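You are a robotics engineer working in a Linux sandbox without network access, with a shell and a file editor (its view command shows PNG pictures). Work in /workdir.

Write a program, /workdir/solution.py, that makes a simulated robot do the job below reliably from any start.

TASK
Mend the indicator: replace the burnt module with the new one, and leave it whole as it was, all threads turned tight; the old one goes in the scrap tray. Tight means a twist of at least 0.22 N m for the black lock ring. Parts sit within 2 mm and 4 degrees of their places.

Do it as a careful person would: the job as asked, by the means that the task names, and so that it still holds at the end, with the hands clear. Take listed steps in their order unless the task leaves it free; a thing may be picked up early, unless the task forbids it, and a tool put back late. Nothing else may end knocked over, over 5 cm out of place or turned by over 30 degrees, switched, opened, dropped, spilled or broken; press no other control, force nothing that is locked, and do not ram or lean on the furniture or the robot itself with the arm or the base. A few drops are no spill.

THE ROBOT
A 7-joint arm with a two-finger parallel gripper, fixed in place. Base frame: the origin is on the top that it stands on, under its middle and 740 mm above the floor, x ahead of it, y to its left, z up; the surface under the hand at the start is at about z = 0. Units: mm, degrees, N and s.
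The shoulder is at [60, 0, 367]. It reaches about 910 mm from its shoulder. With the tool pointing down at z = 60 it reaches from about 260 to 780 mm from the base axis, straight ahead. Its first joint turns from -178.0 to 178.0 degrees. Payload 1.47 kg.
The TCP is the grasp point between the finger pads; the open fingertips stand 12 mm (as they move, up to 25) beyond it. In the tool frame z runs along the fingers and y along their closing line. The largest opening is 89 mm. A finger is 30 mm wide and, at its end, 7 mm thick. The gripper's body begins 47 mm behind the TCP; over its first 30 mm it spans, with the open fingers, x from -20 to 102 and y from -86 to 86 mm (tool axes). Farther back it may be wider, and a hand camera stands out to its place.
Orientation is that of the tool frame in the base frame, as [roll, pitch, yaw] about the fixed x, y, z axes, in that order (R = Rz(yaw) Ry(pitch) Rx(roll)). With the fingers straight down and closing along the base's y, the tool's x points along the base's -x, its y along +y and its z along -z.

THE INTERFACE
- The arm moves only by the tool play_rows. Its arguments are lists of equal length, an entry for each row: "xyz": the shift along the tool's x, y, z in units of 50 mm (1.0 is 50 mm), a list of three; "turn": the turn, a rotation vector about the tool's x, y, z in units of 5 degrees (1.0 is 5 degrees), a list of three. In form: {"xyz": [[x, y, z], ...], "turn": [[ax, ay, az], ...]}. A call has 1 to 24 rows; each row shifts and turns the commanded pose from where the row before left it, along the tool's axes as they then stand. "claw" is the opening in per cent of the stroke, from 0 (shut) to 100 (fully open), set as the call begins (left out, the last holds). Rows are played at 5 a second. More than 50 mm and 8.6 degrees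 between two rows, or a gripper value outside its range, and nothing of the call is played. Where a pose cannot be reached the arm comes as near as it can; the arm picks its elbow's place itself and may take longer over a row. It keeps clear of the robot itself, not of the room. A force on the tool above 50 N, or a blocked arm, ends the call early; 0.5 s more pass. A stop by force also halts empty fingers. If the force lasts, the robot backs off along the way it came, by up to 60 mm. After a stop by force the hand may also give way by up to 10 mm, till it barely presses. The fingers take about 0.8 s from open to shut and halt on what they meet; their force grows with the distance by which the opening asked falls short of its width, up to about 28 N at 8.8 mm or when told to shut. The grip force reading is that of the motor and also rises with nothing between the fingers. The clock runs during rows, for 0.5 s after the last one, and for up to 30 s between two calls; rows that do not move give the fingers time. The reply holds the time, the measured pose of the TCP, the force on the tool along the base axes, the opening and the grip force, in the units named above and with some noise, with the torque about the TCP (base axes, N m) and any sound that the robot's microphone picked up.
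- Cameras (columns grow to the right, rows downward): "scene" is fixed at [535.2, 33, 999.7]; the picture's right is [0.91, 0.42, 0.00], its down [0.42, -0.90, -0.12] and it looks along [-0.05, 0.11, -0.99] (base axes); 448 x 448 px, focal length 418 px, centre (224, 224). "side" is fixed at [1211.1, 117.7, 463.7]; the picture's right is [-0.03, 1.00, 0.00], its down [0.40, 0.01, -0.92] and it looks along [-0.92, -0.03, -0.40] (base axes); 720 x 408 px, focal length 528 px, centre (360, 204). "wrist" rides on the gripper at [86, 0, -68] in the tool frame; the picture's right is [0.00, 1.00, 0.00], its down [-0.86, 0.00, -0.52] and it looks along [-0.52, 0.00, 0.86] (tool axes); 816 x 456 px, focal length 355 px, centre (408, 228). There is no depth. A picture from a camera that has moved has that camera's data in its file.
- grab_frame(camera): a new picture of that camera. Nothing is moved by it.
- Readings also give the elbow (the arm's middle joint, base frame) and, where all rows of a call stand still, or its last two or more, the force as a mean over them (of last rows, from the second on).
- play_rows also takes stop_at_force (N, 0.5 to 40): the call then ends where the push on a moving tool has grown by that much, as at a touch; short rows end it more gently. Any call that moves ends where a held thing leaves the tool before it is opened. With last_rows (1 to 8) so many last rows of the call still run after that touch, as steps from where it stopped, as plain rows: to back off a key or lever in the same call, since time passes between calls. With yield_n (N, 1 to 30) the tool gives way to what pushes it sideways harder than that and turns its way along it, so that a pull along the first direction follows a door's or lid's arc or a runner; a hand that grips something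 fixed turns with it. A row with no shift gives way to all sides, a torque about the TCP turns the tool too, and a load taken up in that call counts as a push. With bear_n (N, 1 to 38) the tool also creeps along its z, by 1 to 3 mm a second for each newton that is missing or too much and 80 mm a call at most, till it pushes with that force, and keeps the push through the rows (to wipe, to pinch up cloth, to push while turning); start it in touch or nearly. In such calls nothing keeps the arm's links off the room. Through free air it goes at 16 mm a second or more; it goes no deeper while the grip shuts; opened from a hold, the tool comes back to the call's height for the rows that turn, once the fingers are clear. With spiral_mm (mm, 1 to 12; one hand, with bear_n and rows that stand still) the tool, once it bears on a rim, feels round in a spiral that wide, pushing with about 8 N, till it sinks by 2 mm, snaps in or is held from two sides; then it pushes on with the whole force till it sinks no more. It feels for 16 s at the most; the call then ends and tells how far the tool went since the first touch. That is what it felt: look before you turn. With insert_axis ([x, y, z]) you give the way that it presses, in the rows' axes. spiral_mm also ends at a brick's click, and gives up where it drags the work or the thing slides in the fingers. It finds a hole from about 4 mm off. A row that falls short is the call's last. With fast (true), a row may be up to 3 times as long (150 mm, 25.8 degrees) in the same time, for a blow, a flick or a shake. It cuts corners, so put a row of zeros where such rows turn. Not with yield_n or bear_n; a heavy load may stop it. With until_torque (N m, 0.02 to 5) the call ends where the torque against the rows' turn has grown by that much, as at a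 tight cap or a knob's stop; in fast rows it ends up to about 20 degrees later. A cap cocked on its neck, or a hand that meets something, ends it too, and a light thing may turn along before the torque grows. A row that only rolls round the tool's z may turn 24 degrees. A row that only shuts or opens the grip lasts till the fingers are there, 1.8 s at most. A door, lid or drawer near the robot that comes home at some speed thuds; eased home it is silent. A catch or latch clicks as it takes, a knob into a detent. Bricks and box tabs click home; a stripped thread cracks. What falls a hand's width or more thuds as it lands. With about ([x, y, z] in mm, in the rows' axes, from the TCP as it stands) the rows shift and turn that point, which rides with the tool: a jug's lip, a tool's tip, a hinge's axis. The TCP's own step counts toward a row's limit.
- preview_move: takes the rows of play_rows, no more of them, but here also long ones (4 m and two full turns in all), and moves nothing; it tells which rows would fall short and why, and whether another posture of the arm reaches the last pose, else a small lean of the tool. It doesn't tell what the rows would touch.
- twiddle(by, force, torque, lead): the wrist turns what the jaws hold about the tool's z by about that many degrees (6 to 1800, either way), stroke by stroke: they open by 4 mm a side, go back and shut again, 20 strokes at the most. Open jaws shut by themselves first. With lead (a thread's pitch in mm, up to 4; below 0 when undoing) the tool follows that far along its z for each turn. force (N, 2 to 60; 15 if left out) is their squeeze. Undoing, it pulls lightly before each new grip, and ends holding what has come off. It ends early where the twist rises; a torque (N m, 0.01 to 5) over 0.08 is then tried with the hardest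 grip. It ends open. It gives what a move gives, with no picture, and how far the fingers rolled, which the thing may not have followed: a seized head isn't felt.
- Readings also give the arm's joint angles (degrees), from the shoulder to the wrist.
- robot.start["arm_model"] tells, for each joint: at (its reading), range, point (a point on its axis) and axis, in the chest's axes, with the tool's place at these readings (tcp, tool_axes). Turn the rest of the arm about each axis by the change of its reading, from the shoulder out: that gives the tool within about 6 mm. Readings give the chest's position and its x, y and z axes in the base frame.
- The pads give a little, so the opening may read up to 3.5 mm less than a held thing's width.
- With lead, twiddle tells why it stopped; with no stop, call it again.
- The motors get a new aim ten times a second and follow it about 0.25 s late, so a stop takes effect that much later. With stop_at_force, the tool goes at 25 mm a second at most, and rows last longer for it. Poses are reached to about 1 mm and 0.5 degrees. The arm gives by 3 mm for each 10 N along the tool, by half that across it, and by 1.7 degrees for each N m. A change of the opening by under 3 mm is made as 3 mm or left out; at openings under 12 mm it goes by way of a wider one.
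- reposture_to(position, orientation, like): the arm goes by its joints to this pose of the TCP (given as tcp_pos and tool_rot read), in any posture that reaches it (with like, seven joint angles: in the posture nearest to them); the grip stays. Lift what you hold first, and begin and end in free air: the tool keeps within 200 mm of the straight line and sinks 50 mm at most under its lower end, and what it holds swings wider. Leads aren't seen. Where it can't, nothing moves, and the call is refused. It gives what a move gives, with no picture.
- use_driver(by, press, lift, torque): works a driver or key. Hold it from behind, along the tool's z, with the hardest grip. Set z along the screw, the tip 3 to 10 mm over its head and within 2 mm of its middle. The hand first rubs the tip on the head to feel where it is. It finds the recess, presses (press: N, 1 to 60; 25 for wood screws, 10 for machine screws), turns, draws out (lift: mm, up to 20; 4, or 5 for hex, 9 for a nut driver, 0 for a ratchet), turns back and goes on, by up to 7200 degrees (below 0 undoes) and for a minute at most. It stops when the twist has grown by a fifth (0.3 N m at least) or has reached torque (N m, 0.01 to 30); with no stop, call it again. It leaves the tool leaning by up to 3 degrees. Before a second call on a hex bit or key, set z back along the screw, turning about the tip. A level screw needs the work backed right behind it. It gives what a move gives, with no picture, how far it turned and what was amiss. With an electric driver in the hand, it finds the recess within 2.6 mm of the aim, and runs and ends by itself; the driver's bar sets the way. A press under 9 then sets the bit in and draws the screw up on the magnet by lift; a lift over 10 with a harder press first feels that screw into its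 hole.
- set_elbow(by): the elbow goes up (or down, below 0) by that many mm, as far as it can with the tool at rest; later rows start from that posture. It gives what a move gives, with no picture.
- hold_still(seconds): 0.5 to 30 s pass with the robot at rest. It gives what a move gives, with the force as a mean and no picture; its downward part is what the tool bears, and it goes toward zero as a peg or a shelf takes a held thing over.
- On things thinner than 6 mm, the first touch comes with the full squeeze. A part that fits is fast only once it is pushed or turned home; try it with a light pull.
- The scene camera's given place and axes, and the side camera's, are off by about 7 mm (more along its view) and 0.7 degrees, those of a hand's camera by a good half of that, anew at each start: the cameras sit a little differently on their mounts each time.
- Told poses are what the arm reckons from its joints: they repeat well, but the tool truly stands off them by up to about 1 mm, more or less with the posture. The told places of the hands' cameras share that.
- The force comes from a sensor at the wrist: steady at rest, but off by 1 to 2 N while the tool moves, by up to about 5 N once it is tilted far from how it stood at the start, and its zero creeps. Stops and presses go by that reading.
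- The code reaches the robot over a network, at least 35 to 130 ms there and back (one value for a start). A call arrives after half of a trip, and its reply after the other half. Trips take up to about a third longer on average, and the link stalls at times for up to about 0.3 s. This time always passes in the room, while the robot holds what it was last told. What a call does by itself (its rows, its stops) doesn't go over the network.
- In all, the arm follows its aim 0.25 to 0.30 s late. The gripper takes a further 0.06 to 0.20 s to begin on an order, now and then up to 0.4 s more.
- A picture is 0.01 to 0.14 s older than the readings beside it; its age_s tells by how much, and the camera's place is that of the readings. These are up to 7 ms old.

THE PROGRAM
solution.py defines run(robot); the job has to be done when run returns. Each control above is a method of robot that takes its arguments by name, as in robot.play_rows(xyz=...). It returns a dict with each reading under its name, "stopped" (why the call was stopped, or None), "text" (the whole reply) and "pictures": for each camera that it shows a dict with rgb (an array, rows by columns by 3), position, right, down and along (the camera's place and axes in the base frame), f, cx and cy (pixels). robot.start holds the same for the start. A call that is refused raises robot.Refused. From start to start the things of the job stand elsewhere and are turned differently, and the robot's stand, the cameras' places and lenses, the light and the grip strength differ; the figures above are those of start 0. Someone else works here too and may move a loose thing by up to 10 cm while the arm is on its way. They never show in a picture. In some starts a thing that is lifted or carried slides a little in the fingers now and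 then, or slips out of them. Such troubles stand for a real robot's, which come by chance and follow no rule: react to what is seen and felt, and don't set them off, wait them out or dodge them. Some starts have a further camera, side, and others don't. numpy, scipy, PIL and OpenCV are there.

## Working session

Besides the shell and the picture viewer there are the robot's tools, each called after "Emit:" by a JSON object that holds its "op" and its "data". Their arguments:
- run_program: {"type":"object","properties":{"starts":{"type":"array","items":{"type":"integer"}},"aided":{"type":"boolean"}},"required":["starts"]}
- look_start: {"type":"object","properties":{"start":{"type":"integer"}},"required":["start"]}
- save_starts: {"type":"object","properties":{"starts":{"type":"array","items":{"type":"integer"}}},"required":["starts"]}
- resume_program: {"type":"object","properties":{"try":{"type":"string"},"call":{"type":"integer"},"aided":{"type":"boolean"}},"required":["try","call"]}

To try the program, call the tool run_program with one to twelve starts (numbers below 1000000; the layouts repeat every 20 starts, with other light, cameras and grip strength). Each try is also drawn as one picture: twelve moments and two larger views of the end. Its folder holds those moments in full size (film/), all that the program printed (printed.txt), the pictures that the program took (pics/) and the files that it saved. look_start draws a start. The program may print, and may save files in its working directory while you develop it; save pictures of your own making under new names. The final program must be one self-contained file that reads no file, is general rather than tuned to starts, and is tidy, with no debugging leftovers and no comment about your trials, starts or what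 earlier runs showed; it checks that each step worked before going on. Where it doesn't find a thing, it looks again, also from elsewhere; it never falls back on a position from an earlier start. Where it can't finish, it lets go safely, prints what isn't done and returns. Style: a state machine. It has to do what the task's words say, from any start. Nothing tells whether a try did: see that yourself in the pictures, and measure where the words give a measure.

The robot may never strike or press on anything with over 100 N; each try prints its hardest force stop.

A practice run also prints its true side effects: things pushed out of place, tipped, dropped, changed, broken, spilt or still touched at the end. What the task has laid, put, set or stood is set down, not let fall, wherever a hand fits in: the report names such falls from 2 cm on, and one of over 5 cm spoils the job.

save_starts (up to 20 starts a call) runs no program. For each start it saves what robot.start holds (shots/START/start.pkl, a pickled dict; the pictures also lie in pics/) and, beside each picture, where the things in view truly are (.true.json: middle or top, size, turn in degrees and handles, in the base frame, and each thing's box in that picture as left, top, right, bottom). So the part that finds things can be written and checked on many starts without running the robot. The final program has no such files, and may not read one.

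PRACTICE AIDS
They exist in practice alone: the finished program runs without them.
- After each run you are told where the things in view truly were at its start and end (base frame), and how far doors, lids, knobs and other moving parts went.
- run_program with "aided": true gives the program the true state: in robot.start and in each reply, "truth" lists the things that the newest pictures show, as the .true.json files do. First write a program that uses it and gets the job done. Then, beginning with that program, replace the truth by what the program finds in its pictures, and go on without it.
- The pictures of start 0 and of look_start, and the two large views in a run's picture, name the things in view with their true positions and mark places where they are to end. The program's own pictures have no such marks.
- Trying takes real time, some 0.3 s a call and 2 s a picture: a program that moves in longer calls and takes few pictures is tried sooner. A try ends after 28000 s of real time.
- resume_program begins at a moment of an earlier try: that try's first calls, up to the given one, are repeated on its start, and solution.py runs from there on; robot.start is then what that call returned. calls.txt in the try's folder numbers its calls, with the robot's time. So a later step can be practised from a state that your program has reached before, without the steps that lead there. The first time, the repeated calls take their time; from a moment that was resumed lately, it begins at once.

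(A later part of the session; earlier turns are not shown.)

Emit:
{"op": "run_program", "data": {"starts": [32,102,100,41,59,31,103,107,108,109,110,117], "aided": true}}

```text
start 32: the program ran to its end; ended at 273 s after 147 calls; force stops 0; side effects: rw ring is still touched; picture: runs/026_start32/film.png
truly, at the start (base frame, mm): new module middle [471.0, 158.0, 11.0], turned -61.0 degrees; amber dome middle [516.0, -120.0, 65.0], turned -45.0 degrees; black lock ring middle [516.0, -120.0, 43.0], turned -45.0 degrees; scrap top [735.0, -212.0, 4.0], turned -45.0 degrees; spares tray middle [471.0, 158.0, 10.0], turned -61.0 degrees; leaflet middle [789.0, 1.0, 133.0], turned -37.0 degrees; scrap tray middle [735.0, -212.0, 10.0], turned -45.0 degrees
truly, at the end (base frame, mm): new module middle [471.0, 158.0, 11.0], turned -61.0 degrees; reflector cup middle [517.0, -119.0, 56.0], turned -45.0 degrees; white diffuser middle [517.0, -119.0, 70.0], turned -45.0 degrees; amber dome middle [517.0, -120.0, 115.0], turned -48.0 degrees; black lock ring middle [517.0, -121.0, 112.0], turned 109.0 degrees; scrap top [735.0, -212.0, 4.0], turned -45.0 degrees; scrap tray middle [735.0, -212.0, 10.0], turned -45.0 degrees; leaflet middle [789.0, 1.0, 133.0], turned -37.0 degrees; spares tray middle [471.0, 158.0, 10.0], turned -61.0 degrees
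273 not done: the lock ring is not seen to be home and tight

start 102: the program ran to its end; ended at 1185 s after 672 calls; force stops 0; side effects: rw diffuser is still touched; picture: runs/026_start102/film.png
truly, at the start (base frame, mm): new module middle [678.0, -21.0, 11.0], turned -158.0 degrees; amber dome middle [450.0, -30.0, 65.0], turned 180.0 degrees; black lock ring middle [450.0, -30.0, 43.0], turned 180.0 degrees; scrap top [230.0, -120.0, 4.0], turned 180.0 degrees
truly, at the end (base frame, mm): new module middle [678.0, -21.0, 11.0], turned -158.0 degrees; reflector cup middle [449.0, -29.0, 79.0], turned 180.0 degrees; white diffuser middle [449.0, -29.0, 93.0], turned -173.0 degrees; amber dome middle [449.0, -150.0, 21.0], turned -161.0 degrees; black lock ring middle [450.0, 98.0, 8.0], turned 3.0 degrees; burnt module middle [450.0, -30.0, 51.0], turned 180.0 degrees; scrap top [230.0, -120.0, 4.0], turned 180.0 degrees; spares tray middle [678.0, -21.0, 10.0], turned -158.0 degrees; scrap tray middle [230.0, -120.0, 10.0], turned 180.0 degrees; leaflet middle [327.0, -358.0, 133.0], turned -175.0 degrees
1185 not done: the lock ring is not seen to be home and tight

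start 100: the program ran to its end; ended at 287 s after 173 calls; force stops 0; side effects: rw ring is still touched; picture: runs/026_start100/film.png
truly, at the start (base frame, mm): new module middle [682.0, 67.0, 11.0], turned -154.0 degrees; amber dome middle [450.0, 70.0, 65.0], turned 180.0 degrees; black lock ring middle [450.0, 70.0, 43.0], turned 180.0 degrees; scrap top [230.0, -20.0, 4.0], turned 180.0 degrees; leaflet middle [405.0, -258.0, 133.0], turned 172.0 degrees; scrap tray middle [230.0, -20.0, 10.0], turned 180.0 degrees; spares tray middle [682.0, 67.0, 10.0], turned -154.0 degrees
truly, at the end (base frame, mm): new module middle [682.0, 67.0, 11.0], turned -154.0 degrees; reflector cup middle [450.0, 69.0, 56.0], turned 180.0 degrees; white diffuser middle [450.0, 70.0, 70.0], turned -180.0 degrees; amber dome middle [452.0, 67.0, 101.0], turned -178.0 degrees; black lock ring middle [451.0, 69.0, 112.0], turned -20.0 degrees; scrap top [230.0, -20.0, 4.0], turned 180.0 degrees; spares tray middle [682.0, 67.0, 10.0], turned -154.0 degrees; scrap tray middle [230.0, -20.0, 10.0], turned 180.0 degrees; leaflet middle [405.0, -258.0, 133.0], turned 172.0 degrees
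287 not done: the lock ring is not seen to be home and tight

start 41: the program ran to its end; ended at 558 s after 312 calls; force stops 0; side effects: rw ring is still touched; picture: runs/026_start41/film.png
truly, at the start (base frame, mm): new module middle [191.0, -401.0, 11.0], turned 5.0 degrees; amber dome middle [400.0, -370.0, 65.0], turned 0.0 degrees; black lock ring middle [400.0, -370.0, 43.0], turned 0.0 degrees; scrap top [620.0, -280.0, 4.0], turned 0.0 degrees; leaflet middle [402.0, -104.0, 133.0], turned 1.0 degrees; spares tray middle [191.0, -401.0, 10.0], turned 5.0 degrees; scrap tray middle [620.0, -280.0, 10.0], turned 0.0 degrees
truly, at the end (base frame, mm): new module middle [191.0, -401.0, 11.0], turned 5.0 degrees; reflector cup middle [399.0, -370.0, 56.0], turned 1.0 degrees; white diffuser middle [399.0, -370.0, 70.0], turned 5.0 degrees; amber dome middle [399.0, -371.0, 111.0], turned 8.0 degrees; black lock ring middle [401.0, -370.0, 111.0], turned 166.0 degrees; scrap top [620.0, -280.0, 4.0], turned 0.0 degrees; spares tray middle [191.0, -401.0, 10.0], turned 5.0 degrees; leaflet middle [402.0, -104.0, 133.0], turned 1.0 degrees; scrap tray middle [620.0, -280.0, 10.0], turned 0.0 degrees
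558 not done: the lock ring is not seen to be home and tight

start 59: the program ran to its end; ended at 399 s after 221 calls; force stops 0; side effects: rw ring is still touched; picture: runs/026_start59/film.png
truly, at the start (base frame, mm): new module middle [503.0, -206.0, 11.0], turned -172.0 degrees; amber dome middle [350.0, -80.0, 65.0], turned 180.0 degrees; black lock ring middle [350.0, -80.0, 43.0], turned 180.0 degrees; scrap top [130.0, -170.0, 4.0], turned 180.0 degrees
truly, at the end (base frame, mm): new module middle [503.0, -206.0, 11.0], turned -172.0 degrees; reflector cup middle [349.0, -80.0, 56.0], turned 180.0 degrees; white diffuser middle [349.0, -80.0, 70.0], turned -180.0 degrees; amber dome middle [350.0, -80.0, 127.0], turned 177.0 degrees; black lock ring middle [351.0, -80.0, 111.0], turned -26.0 degrees; scrap top [130.0, -170.0, 4.0], turned 180.0 degrees; spares tray middle [503.0, -206.0, 10.0], turned -172.0 degrees; scrap tray middle [130.0, -170.0, 10.0], turned 180.0 degrees; leaflet middle [238.0, -423.0, 133.0], turned -177.0 degrees
398 not done: the lock ring is not seen to be home and tight

start 31: the program ran to its end; ended at 273 s after 154 calls; force stops 0; side effects: rw ring is still touched; picture: runs/026_start31/film.png
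truly, at the start (base frame, mm): new module middle [626.0, -100.0, 11.0], turned 155.0 degrees; amber dome middle [450.0, -30.0, 65.0], turned 180.0 degrees; black lock ring middle [450.0, -30.0, 43.0], turned 180.0 degrees; scrap top [230.0, -120.0, 4.0], turned 180.0 degrees; leaflet middle [475.0, -316.0, 133.0], turned -176.0 degrees; scrap tray middle [230.0, -120.0, 10.0], turned 180.0 degrees
truly, at the end (base frame, mm): new module middle [626.0, -100.0, 11.0], turned 155.0 degrees; reflector cup middle [458.0, -29.0, 62.0], turned -174.0 degrees; white diffuser middle [461.0, -31.0, 79.0], turned -174.0 degrees; amber dome middle [452.0, -31.0, 108.0], turned -175.0 degrees; black lock ring middle [448.0, -31.0, 112.0], turned -19.0 degrees; scrap top [230.0, -120.0, 4.0], turned 180.0 degrees; spares tray middle [626.0, -100.0, 10.0], turned 155.0 degrees; scrap tray middle [230.0, -120.0, 10.0], turned 180.0 degrees; leaflet middle [475.0, -316.0, 133.0], turned -176.0 degrees
273 not done: the lock ring is not seen to be home and tight

start 103: the program ran to its end; ended at 172 s after 87 calls; force stops 0; side effects: rw ring is still touched; picture: runs/026_start103/film.png
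truly, at the start (base frame, mm): new module middle [732.0, 13.0, 11.0], turned -179.0 degrees; amber dome middle [550.0, 70.0, 65.0], turned 180.0 degrees; black lock ring middle [550.0, 70.0, 43.0], turned 180.0 degrees; scrap top [330.0, -20.0, 4.0], turned 180.0 degrees; scrap tray middle [330.0, -20.0, 10.0], turned 180.0 degrees; leaflet middle [441.0, -255.0, 133.0], turned -175.0 degrees; spares tray middle [732.0, 13.0, 10.0], turned -179.0 degrees
truly, at the end (base frame, mm): new module middle [732.0, 13.0, 11.0], turned -179.0 degrees; reflector cup middle [550.0, 70.0, 56.0], turned 180.0 degrees; white diffuser middle [550.0, 70.0, 70.0], turned 180.0 degrees; amber dome middle [550.0, 70.0, 126.0], turned -179.0 degrees; black lock ring middle [550.0, 69.0, 113.0], turned -22.0 degrees; scrap top [330.0, -20.0, 4.0], turned 180.0 degrees; spares tray middle [732.0, 13.0, 10.0], turned -179.0 degrees; scrap tray middle [330.0, -20.0, 10.0], turned 180.0 degrees; leaflet middle [441.0, -255.0, 133.0], turned -175.0 degrees
171 not done: the lock ring is not seen to be home and tight

start 107: the program ran to its end; ended at 498 s after 294 calls; force stops 0; side effects: rw ring is still touched; picture: runs/026_start107/film.png
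truly, at the start (base frame, mm): new module middle [692.0, 61.0, 11.0], turned -172.0 degrees; amber dome middle [500.0, 120.0, 65.0], turned 180.0 degrees; black lock ring middle [500.0, 120.0, 43.0], turned 180.0 degrees; scrap tray middle [280.0, 30.0, 10.0], turned 180.0 degrees; leaflet middle [487.0, -167.0, 133.0], turned -174.0 degrees
truly, at the end (base frame, mm): new module middle [692.0, 61.0, 11.0], turned -172.0 degrees; reflector cup middle [501.0, 121.0, 56.0], turned -180.0 degrees; white diffuser middle [554.0, 186.0, 8.0], turned 95.0 degrees; amber dome middle [502.0, 123.0, 96.0], turned -178.0 degrees; black lock ring middle [498.0, 118.0, 112.0], turned -19.0 degrees; scrap top [280.0, 30.0, 4.0], turned 180.0 degrees; spares tray middle [692.0, 61.0, 10.0], turned -172.0 degrees; scrap tray middle [280.0, 30.0, 10.0], turned 180.0 degrees; leaflet middle [487.0, -167.0, 133.0], turned -174.0 degrees
498 not done: the lock ring is not seen to be home and tight

start 108: the program ran to its end; ended at 333 s after 177 calls; force stops 0; side effects: rw ring is still touched; picture: runs/026_start108/film.png
truly, at the start (base frame, mm): new module middle [594.0, 9.0, 11.0], turned 150.0 degrees; amber dome middle [450.0, 70.0, 65.0], turned 180.0 degrees; black lock ring middle [450.0, 70.0, 43.0], turned 180.0 degrees; scrap top [230.0, -20.0, 4.0], turned 180.0 degrees; spares tray middle [594.0, 9.0, 10.0], turned 150.0 degrees; scrap tray middle [230.0, -20.0, 10.0], turned 180.0 degrees
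truly, at the end (base frame, mm): new module middle [594.0, 9.0, 11.0], turned 150.0 degrees; reflector cup middle [449.0, 70.0, 56.0], turned -179.0 degrees; white diffuser middle [449.0, 70.0, 70.0], turned -179.0 degrees; amber dome middle [449.0, 70.0, 124.0], turned 178.0 degrees; black lock ring middle [450.0, 70.0, 111.0], turned -24.0 degrees; scrap top [230.0, -20.0, 4.0], turned 180.0 degrees; spares tray middle [594.0, 9.0, 10.0], turned 150.0 degrees; scrap tray middle [230.0, -20.0, 10.0], turned 180.0 degrees; leaflet middle [475.0, -248.0, 133.0], turned -172.0 degrees
333 not done: the lock ring is not seen to be home and tight

start 109: the program ran to its end; ended at 379 s after 225 calls; force stops 0; side effects: rw ring is still touched; picture: runs/026_start109/film.png
truly, at the start (base frame, mm): new module middle [323.0, 640.0, 11.0], turned -112.0 degrees; amber dome middle [280.0, 450.0, 65.0], turned -90.0 degrees; black lock ring middle [280.0, 450.0, 43.0], turned -90.0 degrees; scrap top [370.0, 230.0, 4.0], turned -90.0 degrees; scrap tray middle [370.0, 230.0, 10.0], turned -90.0 degrees; leaflet middle [558.0, 441.0, 133.0], turned -90.0 degrees; spares tray middle [323.0, 640.0, 10.0], turned -112.0 degrees
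truly, at the end (base frame, mm): new module middle [323.0, 640.0, 11.0], turned -112.0 degrees; reflector cup middle [280.0, 451.0, 56.0], turned -90.0 degrees; amber dome middle [282.0, 453.0, 98.0], turned -81.0 degrees; black lock ring middle [278.0, 450.0, 113.0], turned 76.0 degrees; scrap top [370.0, 230.0, 4.0], turned -90.0 degrees; spares tray middle [323.0, 640.0, 10.0], turned -112.0 degrees; scrap tray middle [370.0, 230.0, 10.0], turned -90.0 degrees; leaflet middle [558.0, 441.0, 133.0], turned -90.0 degrees
379 not done: the lock ring is not seen to be home and tight

start 110: the program ran to its end; ended at 434 s after 249 calls; force stops 0; side effects: rw ring is still touched; picture: runs/026_start110/film.png
truly, at the start (base frame, mm): new module middle [652.0, -40.0, 11.0], turned 169.0 degrees; amber dome middle [500.0, 20.0, 65.0], turned 180.0 degrees; black lock ring middle [500.0, 20.0, 43.0], turned 180.0 degrees; scrap tray middle [280.0, -70.0, 10.0], turned 180.0 degrees; spares tray middle [652.0, -40.0, 10.0], turned 169.0 degrees
truly, at the end (base frame, mm): new module middle [652.0, -40.0, 11.0], turned 169.0 degrees; reflector cup middle [499.0, 20.0, 56.0], turned -179.0 degrees; white diffuser middle [499.0, 21.0, 70.0], turned -179.0 degrees; amber dome middle [498.0, 21.0, 107.0], turned -173.0 degrees; black lock ring middle [499.0, 18.0, 112.0], turned -16.0 degrees; scrap top [280.0, -70.0, 4.0], turned 180.0 degrees; spares tray middle [652.0, -40.0, 10.0], turned 169.0 degrees; scrap tray middle [280.0, -70.0, 10.0], turned 180.0 degrees; leaflet middle [579.0, -278.0, 133.0], turned 178.0 degrees
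434 not done: the lock ring is not seen to be home and tight

start 117: the program ran to its end; ended at 324 s after 190 calls; force stops 0; side effects: rw ring is still touched; picture: runs/026_start117/film.png
truly, at the start (base frame, mm): new module middle [547.0, -84.0, 11.0], turned -178.0 degrees; amber dome middle [400.0, 20.0, 65.0], turned 180.0 degrees; black lock ring middle [400.0, 20.0, 43.0], turned 180.0 degrees; scrap top [180.0, -70.0, 4.0], turned 180.0 degrees; spares tray middle [547.0, -84.0, 10.0], turned -178.0 degrees
truly, at the end (base frame, mm): new module middle [547.0, -84.0, 11.0], turned -178.0 degrees; amber dome middle [402.0, 21.0, 97.0], turned 179.0 degrees; black lock ring middle [400.0, 15.0, 112.0], turned -20.0 degrees; scrap top [180.0, -70.0, 4.0], turned 180.0 degrees; spares tray middle [547.0, -84.0, 10.0], turned -178.0 degrees; scrap tray middle [180.0, -70.0, 10.0], turned 180.0 degrees; leaflet middle [333.0, -274.0, 133.0], turned -177.0 degrees
324 not done: the lock ring is not seen to be home and tight
```

```bash
cd /workdir; ls; wc -l src/*.py; cat dev/x_fit.py; grep -h "TRIAL\|LIFT" runs/026_*/log.txt | head -150
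```

```text
__pycache__
dev
mk.sh
old
pics
runs
shots
solution.py
src
start0
summ.py
  233 src/a_arm.py
  193 src/b_view.py
  166 src/c_shape.py
  184 src/d_bench.py
  182 src/e_hand.py
  189 src/f_find.py
  309 src/g_job.py
 1456 total

def _tz(name):
    t=_S['truth'].get(name); return t and (t['centre'], t['tilt'])
def _step(arm, shift, still=3):
    arm.play([(arm.rot.T@shift/50).tolist()]+[[0,0,0]]*still, [[0,0,0]]*(still+1))
def _hook(j):
    park=j.handlers[State.PARK]; done=set()
    def exp():
        arm, hand, part=j.arm, j.hand, j.part
        if part is j.stack[1]:
            j.agenda=[]; return State.END
        if part in done: return park()
        done.add(part); _S['save']=False
        below=j.below(part); rng=np.random.default_rng(int(abs(j.lamp.pose[0]*1000))+len(done))
        top=j.bench.floor(j.lamp.pose)+3.0-part.seat
        for trial in range(12):
            heading=radial(j.lamp.pose); home=j.home(part)
            a=rng.uniform(0,360); r=[1.2,1.6,2.0][trial%3]*(0.7 if part is j.diffuser else 1)
            aim=home-attitude(heading)@hand.offset
            if abs(wrap(arm.heading-heading))>10: arm.move(aim+(top+3)*UP, heading)
            arm.settle(aim+r*direction(a)+top*UP, heading)
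            arm.rest(); zero=arm.force
            hist=[]
            for k in range(6):
                arm.feel((aim[2]-7-arm.pos[2])*UP, 4.0, 1.0)
                h=arm.pos[2]-aim[2]; off=(arm.pos-aim)[:2]
                if h<2.5: break
                _step(arm, -1.5*UP); f=arm.force-zero
                lat=np.hypot(*f[:2])
                hist.append('h%.1f off%.1f f%.1f/%.1f ang%d'%(h, np.hypot(*off), lat, f[2], wrap(bearing(f)-bearing(-off))))
                _step(arm, 2.5*UP+(at(f,0)/lat*1.0 if lat>0.5 else 0), 1)
            _log('TRIAL', part.name, 'r %.1f'%r, 'ok' if h<2.5 else 'JAM', len(hist), 'end off %.1f'%np.hypot(*off), hist)
            if h<2.5:
                arm.open(2*part.shape.radius+14)
                pos=home+(fingertip(part.width)-part.bite)*UP
                arm.move(pos+2*UP, heading); arm.settle(pos, heading); arm.rest(); zero=arm.force
                hand.squeeze(part); hand.hold(part, home-((home-arm.pos)@arm.rot[:,1])*arm.rot[:,1], UP)
                arm.rest(); f=arm.force-zero
            mode=7.5*(trial%2) if part is not j.ring else 0.0
            arm.feel((aim[2]+top-arm.pos[2])*UP, 15.0, 1.0, mode)
            arm.move(at(arm.pos, aim[2]+top+14), heading, step=15.0)
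            j.finder.check_load()
            t=_tz(_TRUE[below.name]); ok=t is not None and abs(t[0][2]-j.home(below)[2])<2
            _log('LIFT', part.name, 'wag' if mode else 'plain', 'stays' if ok else 'DRAG', 'grip force', f, t)
            if not ok:
                j.agenda=[]; return State.END
        return park()
    j.handlers[State.PARK]=exp
_HOOKS.append(_hook)
 158.7 TRIAL lock ring r 1.2 JAM 6 end off 3.3 ['h27.6 off1.2 f0.9/-0.3 ang-101', 'h27.8 off1.9 f0.7/2.9 ang-164', 'h27.8 off2.9 f0.6/3.0 ang169', 'h27.8 off3.4 f1.9/2.6 ang-57', 'h27.8 off3.6 f0.4/2.8 ang45', 'h27.8 off3.3 f1.1/3.0 ang-71']
 165.6 LIFT lock ring plain stays grip force [1.1 0.1 3. ] ([450.0, 68.0, 65.0], 0)
 196.7 TRIAL lock ring r 1.6 JAM 6 end off 0.5 ['h27.5 off1.7 f0.7/2.6 ang-169', 'h27.6 off2.1 f0.6/2.4 ang-40', 'h27.8 off1.9 f0.7/2.2 ang-29', 'h27.4 off1.3 f0.9/2.4 ang-14', 'h27.4 off0.8 f0.4/2.1 ang-63', 'h27.4 off0.5 f0.1/2.0 ang-50']
 203.9 LIFT lock ring plain stays grip force [-0.1 -0.1  2. ] ([450.0, 69.0, 65.0], 0)
 230.4 TRIAL lock ring r 2.0 ok 3 end off 1.6 ['h27.5 off2.0 f1.1/3.0 ang-75', 'h27.5 off2.0 f0.7/2.3 ang94', 'h27.5 off2.2 f0.4/0.1 ang-25']
 250.9 LIFT lock ring plain stays grip force [0.  0.4 0.4] ([450.0, 69.0, 65.0], 0)
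 280.2 TRIAL lock ring r 1.2 JAM 6 end off 1.0 ['h27.9 off1.2 f0.4/3.0 ang-47', 'h27.9 off1.0 f0.4/2.9 ang-62', 'h27.8 off1.4 f0.3/2.6 ang177', 'h27.7 off0.7 f0.5/1.2 ang-98', 'h26.8 off0.8 f0.4/2.5 ang-43', 'h26.6 off1.0 f0.5/2.5 ang60']
 287.3 LIFT lock ring plain DRAG grip force [-0.1 -0.5  2.5] ([452.0, 67.0, 101.0], 6)
 149.4 TRIAL lock ring r 1.2 ok 1 end off 0.5 ['h27.6 off1.4 f0.1/0.0 ang126']
 171.8 LIFT lock ring plain stays grip force [0.5 0.  0.1] ([450.0, -30.0, 65.0], 0)
 189.5 TRIAL lock ring r 1.6 ok 1 end off 0.4 ['h27.6 off1.5 f1.2/2.9 ang19']
 214.8 LIFT lock ring plain stays grip force [-0.3  0.1  0. ] ([450.0, -30.0, 65.0], 0)
 247.3 TRIAL lock ring r 2.0 ok 5 end off 2.1 ['h27.8 off1.8 f0.5/2.7 ang-143', 'h27.7 off3.1 f0.4/2.7 ang173', 'h25.6 off2.4 f0.3/2.8 ang-106', 'h26.2 off2.9 f0.4/2.7 ang-140', 'h26.2 off2.2 f0.7/2.6 ang12']
 270.7 LIFT lock ring plain stays grip force [0.2 0.2 0.2] ([450.0, -30.0, 65.0], 0)
 302.8 TRIAL lock ring r 1.2 ok 4 end off 0.3 ['h27.9 off1.1 f0.6/2.9 ang106', 'h27.9 off1.5 f0.1/2.8 ang92', 'h28.0 off1.5 f0.3/2.7 ang97', 'h27.5 off1.3 f0.3/-0.1 ang5']
 324.8 LIFT lock ring plain stays grip force [ 0.1 -0.2  0.3] ([450.0, -30.0, 65.0], 0)
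 346.0 TRIAL lock ring r 1.6 ok 2 end off 0.5 ['h27.8 off1.9 f0.4/3.0 ang19', 'h27.6 off1.5 f0.2/0.0 ang-56']
 369.4 LIFT lock ring plain stays grip force [-0.3 -0.3 -0.1] ([451.0, -31.0, 65.0], 0)
 391.1 TRIAL lock ring r 2.0 ok 2 end off 0.1 ['h27.9 off1.9 f0.8/2.7 ang110', 'h28.0 off2.0 f0.8/2.7 ang-35']
 415.4 LIFT lock ring plain stays grip force [2.4 0.3 2.6] ([449.0, -31.0, 65.0], 0)
 440.8 TRIAL lock ring r 1.2 ok 2 end off 0.6 ['h27.8 off0.9 f1.0/2.7 ang47', 'h28.0 off0.6 f0.8/2.8 ang-64']
 462.2 LIFT lock ring plain stays grip force [ 0.  -0.1 -0.1] ([450.0, -30.0, 65.0], 0)
 476.9 TRIAL lock ring r 1.6 ok 0 end off 0.5 []
 497.8 LIFT lock ring plain stays grip force [0. 0. 0.] ([450.0, -30.0, 65.0], 0)
 515.3 TRIAL lock ring r 2.0 ok 1 end off 0.6 ['h28.4 off1.9 f1.0/2.7 ang35']
 536.5 LIFT lock ring plain stays grip force [0.  0.  0.3] ([450.0, -30.0, 65.0], 0)
 567.5 TRIAL lock ring r 1.2 JAM 6 end off 3.8 ['h27.7 off1.5 f0.5/2.8 ang167', 'h27.9 off2.3 f0.7/2.7 ang-173', 'h28.0 off3.1 f0.8/2.6 ang-159', 'h28.0 off3.7 f1.7/4.6 ang-9', 'h27.8 off3.3 f0.9/3.0 ang-170', 'h28.0 off3.8 f1.7/5.0 ang-12']
 574.7 LIFT lock ring plain stays grip force [ 1.7 -0.4  5. ] ([448.0, -30.0, 65.0], 0)
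 592.4 TRIAL lock ring r 1.6 ok 1 end off 0.2 ['h28.4 off1.7 f0.9/3.1 ang-23']
 613.8 LIFT lock ring plain stays grip force [-0.1  0.5  0.1] ([450.0, -30.0, 65.0], 0)
 635.8 TRIAL lock ring r 2.0 ok 1 end off 0.2 ['h28.3 off1.5 f1.4/2.8 ang43']
 661.1 LIFT lock ring plain stays grip force [ 0.1 -0.2  0.4] ([450.0, -30.0, 65.0], 0)
 710.6 TRIAL dome r 1.2 ok 0 end off 1.0 []
 728.3 LIFT dome plain stays grip force [-0.2  0.1  0.2] ([451.0, -31.0, 70.0], 0)
 740.9 TRIAL dome r 1.6 ok 0 end off 0.9 []
 758.8 LIFT dome wag stays grip force [-0.2  0.2 -0.2] ([449.0, -30.0, 70.0], 0)
 789.7 TRIAL dome r 2.0 ok 5 end off 1.5 ['h29.7 off2.5 f0.3/0.3 ang-85', 'h26.9 off2.5 f1.2/2.8 ang-78', 'h11.3 off2.1 f0.7/3.3 ang77', 'h11.4 off2.2 f2.3/2.9 ang-85', 'h11.4 off2.1 f1.5/3.3 ang-5']
 807.6 LIFT dome plain stays grip force [ 0.2  0.  -0.1] ([450.0, -31.0, 70.0], 0)
 820.0 TRIAL dome r 1.2 ok 0 end off 0.9 []
 842.4 LIFT dome wag stays grip force [0.3 0.  0.2] ([449.0, -30.0, 70.0], 0)
 857.2 TRIAL dome r 1.6 ok 0 end off 1.0 []
 875.8 LIFT dome plain stays grip force [ 0.2 -0.1 -0.1] ([449.0, -30.0, 70.0], 0)
 894.2 TRIAL dome r 2.0 ok 2 end off 1.9 ['h27.0 off0.6 f0.6/2.8 ang91', 'h11.5 off1.6 f0.2/0.0 ang-107']
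 915.6 LIFT dome wag stays grip force [0.2 0.2 0.2] ([449.0, -30.0, 70.0], 0)
 928.0 TRIAL dome r 1.2 ok 0 end off 0.6 []
 948.0 LIFT dome plain stays grip force [0.  0.2 0.4] ([450.0, -31.0, 70.0], 0)
 961.6 TRIAL dome r 1.6 ok 0 end off 2.0 []
 979.5 LIFT dome wag stays grip force [0.2 0.  0.2] ([450.0, -30.0, 70.0], 0)
1009.5 TRIAL dome r 2.0 JAM 6 end off 1.7 ['h29.3 off2.8 f0.2/0.3 ang152', 'h13.1 off2.1 f0.3/0.0 ang26', 'h11.5 off2.2 f1.1/3.1 ang45', 'h11.4 off1.9 f1.0/3.1 ang66', 'h11.5 off1.7 f1.2/3.3 ang-104', 'h11.6 off1.7 f0.8/2.7 ang52']
1017.9 LIFT dome plain stays grip force [-0.8  0.2  2.7] ([450.0, -31.0, 70.0], 0)
1029.5 TRIAL dome r 1.2 ok 0 end off 1.6 []
1049.9 LIFT dome wag stays grip force [ 0.1 -0.2 -0.3] ([450.0, -31.0, 70.0], 0)
1068.0 TRIAL dome r 1.6 ok 1 end off 1.7 ['h11.0 off1.2 f0.6/2.7 ang53']
1087.0 LIFT dome plain stays grip force [ 0.2 -0.1  0.2] ([450.0, -30.0, 70.0], 0)
1118.8 TRIAL dome r 2.0 ok 5 end off 0.9 ['h26.2 off1.9 f0.2/2.2 ang-83', 'h25.7 off1.5 f0.6/2.5 ang-13', 'h25.5 off0.8 f0.6/2.8 ang-48', 'h25.4 off0.8 f0.0/3.5 ang10', 'h25.2 off1.0 f0.3/2.8 ang-144']
1139.7 LIFT dome wag stays grip force [0.3 0.1 0. ] ([449.0, -30.0, 70.0], 0)
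1172.6 TRIAL diffuser r 0.8 ok 0 end off 1.2 []
1185.0 LIFT diffuser plain DRAG grip force [ 0.2  0.2 -0.2] ([449.0, -29.0, 79.0], 0)
 150.0 TRIAL lock ring r 1.2 ok 1 end off 0.9 ['h28.1 off1.5 f0.8/3.0 ang36']
 171.4 LIFT lock ring plain DRAG grip force [-0.4  2.6 -0.1] ([550.0, 70.0, 126.0], 2)
 165.7 TRIAL lock ring r 1.2 ok 2 end off 0.6 ['h28.0 off2.4 f1.0/2.9 ang-120', 'h28.0 off2.5 f0.6/2.9 ang-46']
 188.4 LIFT lock ring plain stays grip force [1.6 2.4 0. ] ([500.0, 119.0, 65.0], 0)
 206.1 TRIAL lock ring r 1.6 ok 1 end off 0.5 ['h28.0 off2.2 f0.7/2.5 ang-38']
 227.6 LIFT lock ring plain stays grip force [0.1 0.  0.3] ([500.0, 120.0, 65.0], 0)
 241.8 TRIAL lock ring r 2.0 ok 0 end off 0.9 []
 263.6 LIFT lock ring plain stays grip force [-0.2  0.1 -0.6] ([500.0, 120.0, 65.0], 0)
 293.6 TRIAL lock ring r 1.2 JAM 6 end off 1.5 ['h28.1 off1.5 f0.8/3.0 ang151', 'h28.0 off2.5 f0.4/2.7 ang40', 'h27.9 off2.6 f0.3/2.7 ang22', 'h28.0 off2.0 f0.5/2.6 ang44', 'h27.6 off1.6 f0.3/0.0 ang134', 'h27.1 off1.5 f0.4/2.0 ang63']
 300.8 LIFT lock ring plain stays grip force [-0.4 -0.2  2. ] ([499.0, 119.0, 65.0], 0)
 334.4 TRIAL lock ring r 1.6 JAM 6 end off 2.8 ['h28.1 off1.9 f0.9/2.9 ang87', 'h28.1 off2.2 f0.3/2.5 ang129', 'h28.0 off2.4 f1.0/2.6 ang96', 'h28.1 off2.8 f0.7/2.8 ang118', 'h28.2 off3.1 f0.5/2.8 ang173', 'h27.8 off2.8 f0.9/2.6 ang-86']
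 341.4 LIFT lock ring plain stays grip force [ 0.7 -0.5  2.6] ([499.0, 118.0, 65.0], 0)
 372.0 TRIAL lock ring r 2.0 JAM 6 end off 2.6 ['h27.9 off2.4 f0.4/3.1 ang133', 'h27.8 off2.3 f0.7/2.9 ang98', 'h27.8 off2.5 f0.4/3.0 ang134', 'h27.9 off2.5 f0.3/2.8 ang89', 'h27.7 off2.3 f0.1/2.8 ang94', 'h27.9 off2.6 f0.1/2.6 ang98']
 379.0 LIFT lock ring plain stays grip force [-0.1  0.   2.6] ([500.0, 118.0, 65.0], 0)
 399.9 TRIAL lock ring r 1.2 ok 2 end off 0.2 ['h28.0 off1.7 f0.7/3.1 ang128', 'h28.0 off2.2 f1.0/2.7 ang33']
 420.7 LIFT lock ring plain stays grip force [-0.1  0.2  0. ] ([500.0, 119.0, 65.0], 0)
 438.3 TRIAL lock ring r 1.6 ok 1 end off 0.3 ['h28.2 off1.0 f1.1/2.9 ang30']
 461.8 LIFT lock ring plain stays grip force [-0.2  0.1  0.2] ([500.0, 120.0, 65.0], 0)
 490.8 TRIAL lock ring r 2.0 JAM 6 end off 2.9 ['h27.9 off1.3 f0.7/2.5 ang154', 'h27.9 off2.3 f0.5/2.7 ang165', 'h27.8 off2.8 f0.7/2.8 ang164', 'h27.8 off3.5 f2.5/2.1 ang-10', 'h28.0 off3.5 f0.4/2.6 ang178', 'h27.8 off2.9 f1.4/2.1 ang-51']
 497.8 LIFT lock ring plain DRAG grip force [ 1.3 -0.5  2.1] ([502.0, 123.0, 96.0], 18)
 164.2 TRIAL lock ring r 1.2 JAM 6 end off 2.6 ['h27.6 off1.6 f0.9/2.7 ang-55', 'h27.9 off1.6 f0.9/3.0 ang-77', 'h9.7 off1.2 f0.2/0.5 ang-22', 'h8.5 off1.7 f0.5/0.5 ang95', 'h6.8 off2.0 f0.8/2.6 ang158', 'h7.0 off2.6 f0.8/2.6 ang-50']
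 175.9 LIFT lock ring plain stays grip force [-0.7 -0.3  2.6] ([449.0, 71.0, 65.0], 0)
 194.8 TRIAL lock ring r 1.6 ok 1 end off 1.1 ['h26.0 off1.2 f0.4/2.8 ang161']
 216.6 LIFT lock ring plain stays grip force [-0.1  0.1  0.2] ([450.0, 70.0, 65.0], 0)
 237.9 TRIAL lock ring r 2.0 ok 2 end off 1.1 ['h28.2 off2.0 f0.8/2.8 ang-28', 'h2.5 off1.4 f0.4/-1.3 ang-144']
 261.4 LIFT lock ring plain stays grip force [-0.1  0.1  0.1] ([451.0, 70.0, 65.0], 0)
 274.7 TRIAL lock ring r 1.2 ok 0 end off 0.3 []
 295.3 LIFT lock ring plain stays grip force [-0.2  0.1  0. ] ([450.0, 70.0, 65.0], 0)
 312.6 TRIAL lock ring r 1.6 ok 1 end off 0.2 ['h27.9 off1.3 f1.0/2.8 ang-21']
 333.0 LIFT lock ring plain DRAG grip force [0.1 0.1 0.1] ([449.0, 70.0, 124.0], 1)
 151.7 TRIAL lock ring r 1.2 ok 1 end off 0.6 ['h26.8 off0.7 f0.3/2.3 ang92']
 176.6 LIFT lock ring plain stays grip force [1.1 2.7 0.2] ([280.0, 450.0, 65.0], 0)
 199.9 TRIAL lock ring r 1.6 ok 2 end off 1.2 ['h27.7 off2.0 f0.2/2.6 ang-27', 'h27.2 off1.5 f0.2/0.0 ang-114']
 222.4 LIFT lock ring plain stays grip force [-0.2 -0.9  2.7] ([280.0, 450.0, 65.0], 0)
 254.0 TRIAL lock ring r 2.0 JAM 6 end off 3.4 ['h28.1 off2.1 f0.5/2.6 ang-124', 'h28.0 off2.7 f1.3/2.6 ang121', 'h27.8 off3.4 f1.0/2.6 ang139', 'h28.1 off3.4 f2.6/2.8 ang21', 'h27.9 off3.3 f0.5/2.6 ang-58', 'h28.0 off3.4 f1.1/2.5 ang-68']
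 261.0 LIFT lock ring plain stays grip force [-0.6 -0.9  2.5] ([279.0, 452.0, 65.0], 0)
 278.6 TRIAL lock ring r 1.2 ok 1 end off 0.1 ['h27.9 off0.8 f0.9/2.4 ang76']
 301.6 LIFT lock ring plain stays grip force [ 0.3 -0.4  0. ] ([280.0, 450.0, 65.0], 0)
 331.9 TRIAL lock ring r 1.6 JAM 6 end off 2.8 ['h28.2 off1.8 f1.1/2.8 ang-123', 'h28.3 off2.6 f1.0/2.8 ang-154', 'h27.9 off3.2 f0.1/2.7 ang178', 'h27.8 off2.9 f0.5/2.6 ang55', 'h28.2 off3.1 f0.3/3.3 ang-167', 'h28.3 off2.8 f1.1/3.0 ang-124']
 339.0 LIFT lock ring plain stays grip force [0.1 1.1 3. ] ([281.0, 451.0, 65.0], 0)
 372.1 TRIAL lock ring r 2.0 JAM 6 end off 2.0 ['h28.3 off1.2 f1.0/3.0 ang-72', 'h26.9 off1.4 f0.4/2.6 ang111', 'h26.8 off1.2 f0.7/2.4 ang39', 'h26.7 off1.0 f0.6/2.7 ang152', 'h26.6 off1.8 f0.8/4.2 ang-57', 'h26.5 off2.0 f0.4/2.8 ang142']
 379.4 LIFT lock ring plain DRAG grip force [-0.3  0.3  2.8] ([282.0, 453.0, 98.0], 15)
 157.8 TRIAL lock ring r 1.2 ok 0 end off 0.8 []
 182.5 LIFT lock ring plain stays grip force [0.2 0.1 0.4] ([500.0, 20.0, 65.0], 0)
 200.0 TRIAL lock ring r 1.6 ok 1 end off 0.5 ['h28.1 off1.0 f0.1/2.8 ang154']
 223.7 LIFT lock ring plain stays grip force [ 0.1 -0.4  0.2] ([500.0, 20.0, 65.0], 0)
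 255.6 TRIAL lock ring r 2.0 JAM 6 end off 3.2 ['h28.1 off1.9 f0.5/2.9 ang129', 'h27.8 off2.8 f0.4/3.0 ang147', 'h27.6 off2.6 f0.5/2.8 ang128', 'h27.7 off2.5 f0.4/2.8 ang121', 'h27.8 off3.0 f0.3/2.9 ang-178', 'h27.8 off3.2 f0.3/2.8 ang120']
 262.6 LIFT lock ring plain stays grip force [-0.2  0.2  2.8] ([498.0, 19.0, 65.0], 0)
 279.9 TRIAL lock ring r 1.2 ok 1 end off 0.1 ['h28.5 off1.2 f0.9/2.8 ang10']
 302.1 LIFT lock ring plain stays grip force [-2.4  1.2  1.2] ([501.0, 19.0, 65.0], 0)
 315.6 TRIAL lock ring r 1.6 ok 0 end off 0.3 []
 340.2 LIFT lock ring plain stays grip force [0.  0.  0.1] ([500.0, 20.0, 65.0], 0)
 369.3 TRIAL lock ring r 2.0 ok 3 end off 0.5 ['h28.1 off1.8 f0.6/2.6 ang136', 'h27.9 off2.7 f0.4/2.5 ang150', 'h3.5 off2.9 f2.4/2.0 ang12']
 392.2 LIFT lock ring plain stays grip force [ 0.1 -0.1  0.2] ([500.0, 20.0, 65.0], 0)
 424.0 TRIAL lock ring r 1.2 JAM 6 end off 1.4 ['h28.2 off1.9 f0.8/2.6 ang22', 'h18.7 off1.1 f0.1/2.6 ang145', 'h18.5 off1.4 f0.5/2.3 ang94', 'h18.2 off1.7 f0.5/-0.1 ang104', 'h17.4 off1.4 f0.5/2.7 ang97', 'h17.4 off1.4 f0.9/2.6 ang62']
 433.9 LIFT lock ring plain DRAG grip force [-0.8 -0.3  2.6] ([498.0, 21.0, 107.0], 14)
 171.2 TRIAL lock ring r 1.2 ok 3 end off 0.5 ['h27.8 off0.8 f0.4/2.5 ang-152', 'h27.3 off0.8 f0.2/2.6 ang-169', 'h27.6 off1.3 f0.4/2.3 ang57']
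 192.6 LIFT lock ring plain stays grip force [ 0.  -0.1  0.2] ([401.0, 20.0, 65.0], 0)
 221.7 TRIAL lock ring r 1.6 ok 4 end off 1.2 ['h25.3 off1.8 f0.9/3.7 ang35', 'h25.9 off0.7 f0.7/3.2 ang74', 'h25.6 off1.2 f0.9/3.4 ang116', 'h25.3 off1.7 f0.9/3.1 ang153']
 244.9 LIFT lock ring plain stays grip force [-0.1 -0.1  0. ] ([400.0, 20.0, 65.0], 0)
 274.0 TRIAL lock ring r 2.0 JAM 6 end off 4.0 ['h27.9 off1.5 f0.8/2.7 ang132', 'h27.6 off2.3 f0.8/2.8 ang-127', 'h28.0 off2.9 f1.3/3.2 ang135', 'h27.8 off3.5 f1.1/3.2 ang140', 'h27.5 off4.0 f1.9/2.7 ang20', 'h27.3 off4.0 f0.8/3.2 ang171']
 281.2 LIFT lock ring plain stays grip force [-0.8 -0.2  3.2] ([398.0, 19.0, 65.0], 0)
 313.6 TRIAL lock ring r 1.2 JAM 6 end off 3.0 ['h28.2 off1.4 f0.6/3.0 ang37', 'h24.8 off1.1 f0.5/2.2 ang123', 'h25.5 off2.1 f1.1/3.1 ang112', 'h25.1 off2.5 f1.2/2.9 ang151', 'h12.8 off3.4 f0.5/2.6 ang-171', 'h12.5 off3.0 f0.7/2.3 ang-175']
 324.4 LIFT lock ring plain DRAG grip force [ 0.  -0.7  2.3] ([402.0, 21.0, 97.0], 38)
 160.4 TRIAL lock ring r 1.2 ok 1 end off 0.5 ['h27.7 off1.6 f0.6/3.1 ang21']
 186.3 LIFT lock ring plain stays grip force [-0.1 -0.9  0.6] ([450.0, -30.0, 65.0], 0)
 218.2 TRIAL lock ring r 1.6 JAM 6 end off 4.0 ['h27.8 off0.4 f0.3/2.6 ang-112', 'h27.7 off1.7 f0.7/3.1 ang165', 'h27.3 off2.2 f0.6/2.7 ang164', 'h27.3 off3.4 f0.5/2.6 ang-176', 'h27.0 off3.1 f0.9/2.9 ang169', 'h27.2 off4.0 f0.6/2.6 ang170']
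 225.4 LIFT lock ring plain stays grip force [-0.6  0.2  2.6] ([448.0, -30.0, 65.0], 0)
 261.6 TRIAL lock ring r 2.0 JAM 6 end off 1.0 ['h14.1 off2.0 f3.0/2.1 ang4', 'h13.0 off1.2 f0.4/3.1 ang-94', 'h13.0 off1.5 f0.1/2.9 ang-102', 'h12.8 off1.3 f2.1/3.0 ang-35', 'h13.1 off0.6 f0.4/3.2 ang173', 'h12.8 off1.0 f0.5/3.1 ang-146']
 272.6 LIFT lock ring plain DRAG grip force [-0.5 -0.2  3.1] ([452.0, -31.0, 108.0], 25)
 178.9 TRIAL lock ring r 1.2 JAM 6 end off 3.0 ['h27.8 off1.2 f0.5/2.6 ang-120', 'h27.9 off2.0 f1.0/2.6 ang110', 'h27.8 off2.0 f0.7/2.4 ang154', 'h27.8 off2.4 f0.9/2.8 ang-51', 'h28.0 off2.5 f0.9/2.6 ang161', 'h27.9 off3.0 f0.8/2.8 ang13']
 186.2 LIFT lock ring plain stays grip force [0.7 0.3 2.8] ([514.0, -120.0, 65.0], 0)
 203.6 TRIAL lock ring r 1.6 ok 0 end off 0.7 []
 228.8 LIFT lock ring plain stays grip force [-0.1  0.6 -0.2] ([516.0, -120.0, 65.0], 0)
 251.5 TRIAL lock ring r 2.0 ok 2 end off 1.4 ['h27.8 off1.8 f1.0/2.8 ang-96', 'h28.0 off2.2 f0.8/2.3 ang-135']
 273.3 LIFT lock ring plain DRAG grip force [-0.2  0.2  0.2] ([517.0, -120.0, 115.0], 14)
 148.3 TRIAL lock ring r 1.2 ok 0 end off 0.7 []
 171.3 LIFT lock ring plain stays grip force [0.1 0.1 0.2] ([400.0, -370.0, 65.0], 0)
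 189.0 TRIAL lock ring r 1.6 ok 0 end off 0.1 []
 211.6 LIFT lock ring plain stays grip force [-0.4 -0.1  0.1] ([400.0, -370.0, 65.0], 0)
 241.7 TRIAL lock ring r 2.0 JAM 6 end off 2.7 ['h27.8 off2.1 f0.9/2.5 ang97', 'h27.7 off2.8 f0.3/2.7 ang-8', 'h27.8 off2.6 f0.3/2.6 ang-38', 'h27.7 off2.6 f0.4/2.6 ang-3', 'h27.6 off2.6 f0.4/2.6 ang2', 'h27.8 off2.7 f0.8/2.3 ang123']
 248.7 LIFT lock ring plain stays grip force [ 0.3 -0.7  2.3] ([401.0, -370.0, 65.0], 0)
 275.4 TRIAL lock ring r 1.2 ok 3 end off 0.3 ['h27.9 off1.5 f0.5/2.8 ang-10', 'h27.9 off2.1 f0.9/3.6 ang-20', 'h27.8 off1.3 f0.1/0.0 ang97']
 297.9 LIFT lock ring plain stays grip force [-0.1 -0.1  0.1] ([400.0, -370.0, 65.0], 0)
 322.0 TRIAL lock ring r 1.6 ok 2 end off 0.4 ['h27.9 off1.2 f0.4/2.5 ang143', 'h27.8 off1.1 f0.3/-0.1 ang-137']
 342.8 LIFT lock ring plain stays grip force [0.  0.1 0.2] ([400.0, -370.0, 65.0], 0)
 376.2 TRIAL lock ring r 2.0 JAM 6 end off 3.4 ['h27.8 off1.6 f0.4/2.7 ang171', 'h27.6 off1.6 f0.4/2.9 ang-136', 'h27.6 off1.2 f0.7/2.7 ang-122', 'h26.9 off2.3 f0.4/2.9 ang-104', 'h26.9 off2.8 f0.6/2.8 ang-148', 'h26.7 off3.4 f0.9/3.7 ang-160']
 383.4 LIFT lock ring plain stays grip force [-0.6  0.7  3.7] ([399.0, -368.0, 65.0], 0)
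 418.1 TRIAL lock ring r 1.2 JAM 6 end off 1.7 ['h25.2 off1.5 f0.2/1.0 ang124', 'h10.6 off1.2 f0.1/3.0 ang-89', 'h10.3 off1.2 f0.3/1.3 ang113', 'h11.0 off1.3 f0.3/2.6 ang-53', 'h10.8 off1.7 f0.6/2.8 ang119', 'h10.8 off1.7 f1.0/2.7 ang-39']
 429.2 LIFT lock ring plain stays grip force [-0.6  0.8  2.7] ([400.0, -370.0, 65.0], 0)
 463.8 TRIAL lock ring r 1.6 JAM 6 end off 1.5 ['h24.8 off1.7 f0.3/-0.2 ang102', 'h23.5 off1.6 f0.4/2.4 ang-54', 'h23.2 off1.6 f0.6/2.4 ang56', 'h23.1 off1.5 f0.3/-0.4 ang138', 'h6.5 off1.3 f0.4/2.5 ang-77', 'h6.4 off1.5 f1.0/2.8 ang-79']
 475.8 LIFT lock ring plain stays grip force [ 0.9 -0.4  2.8] ([400.0, -371.0, 65.0], 0)
```

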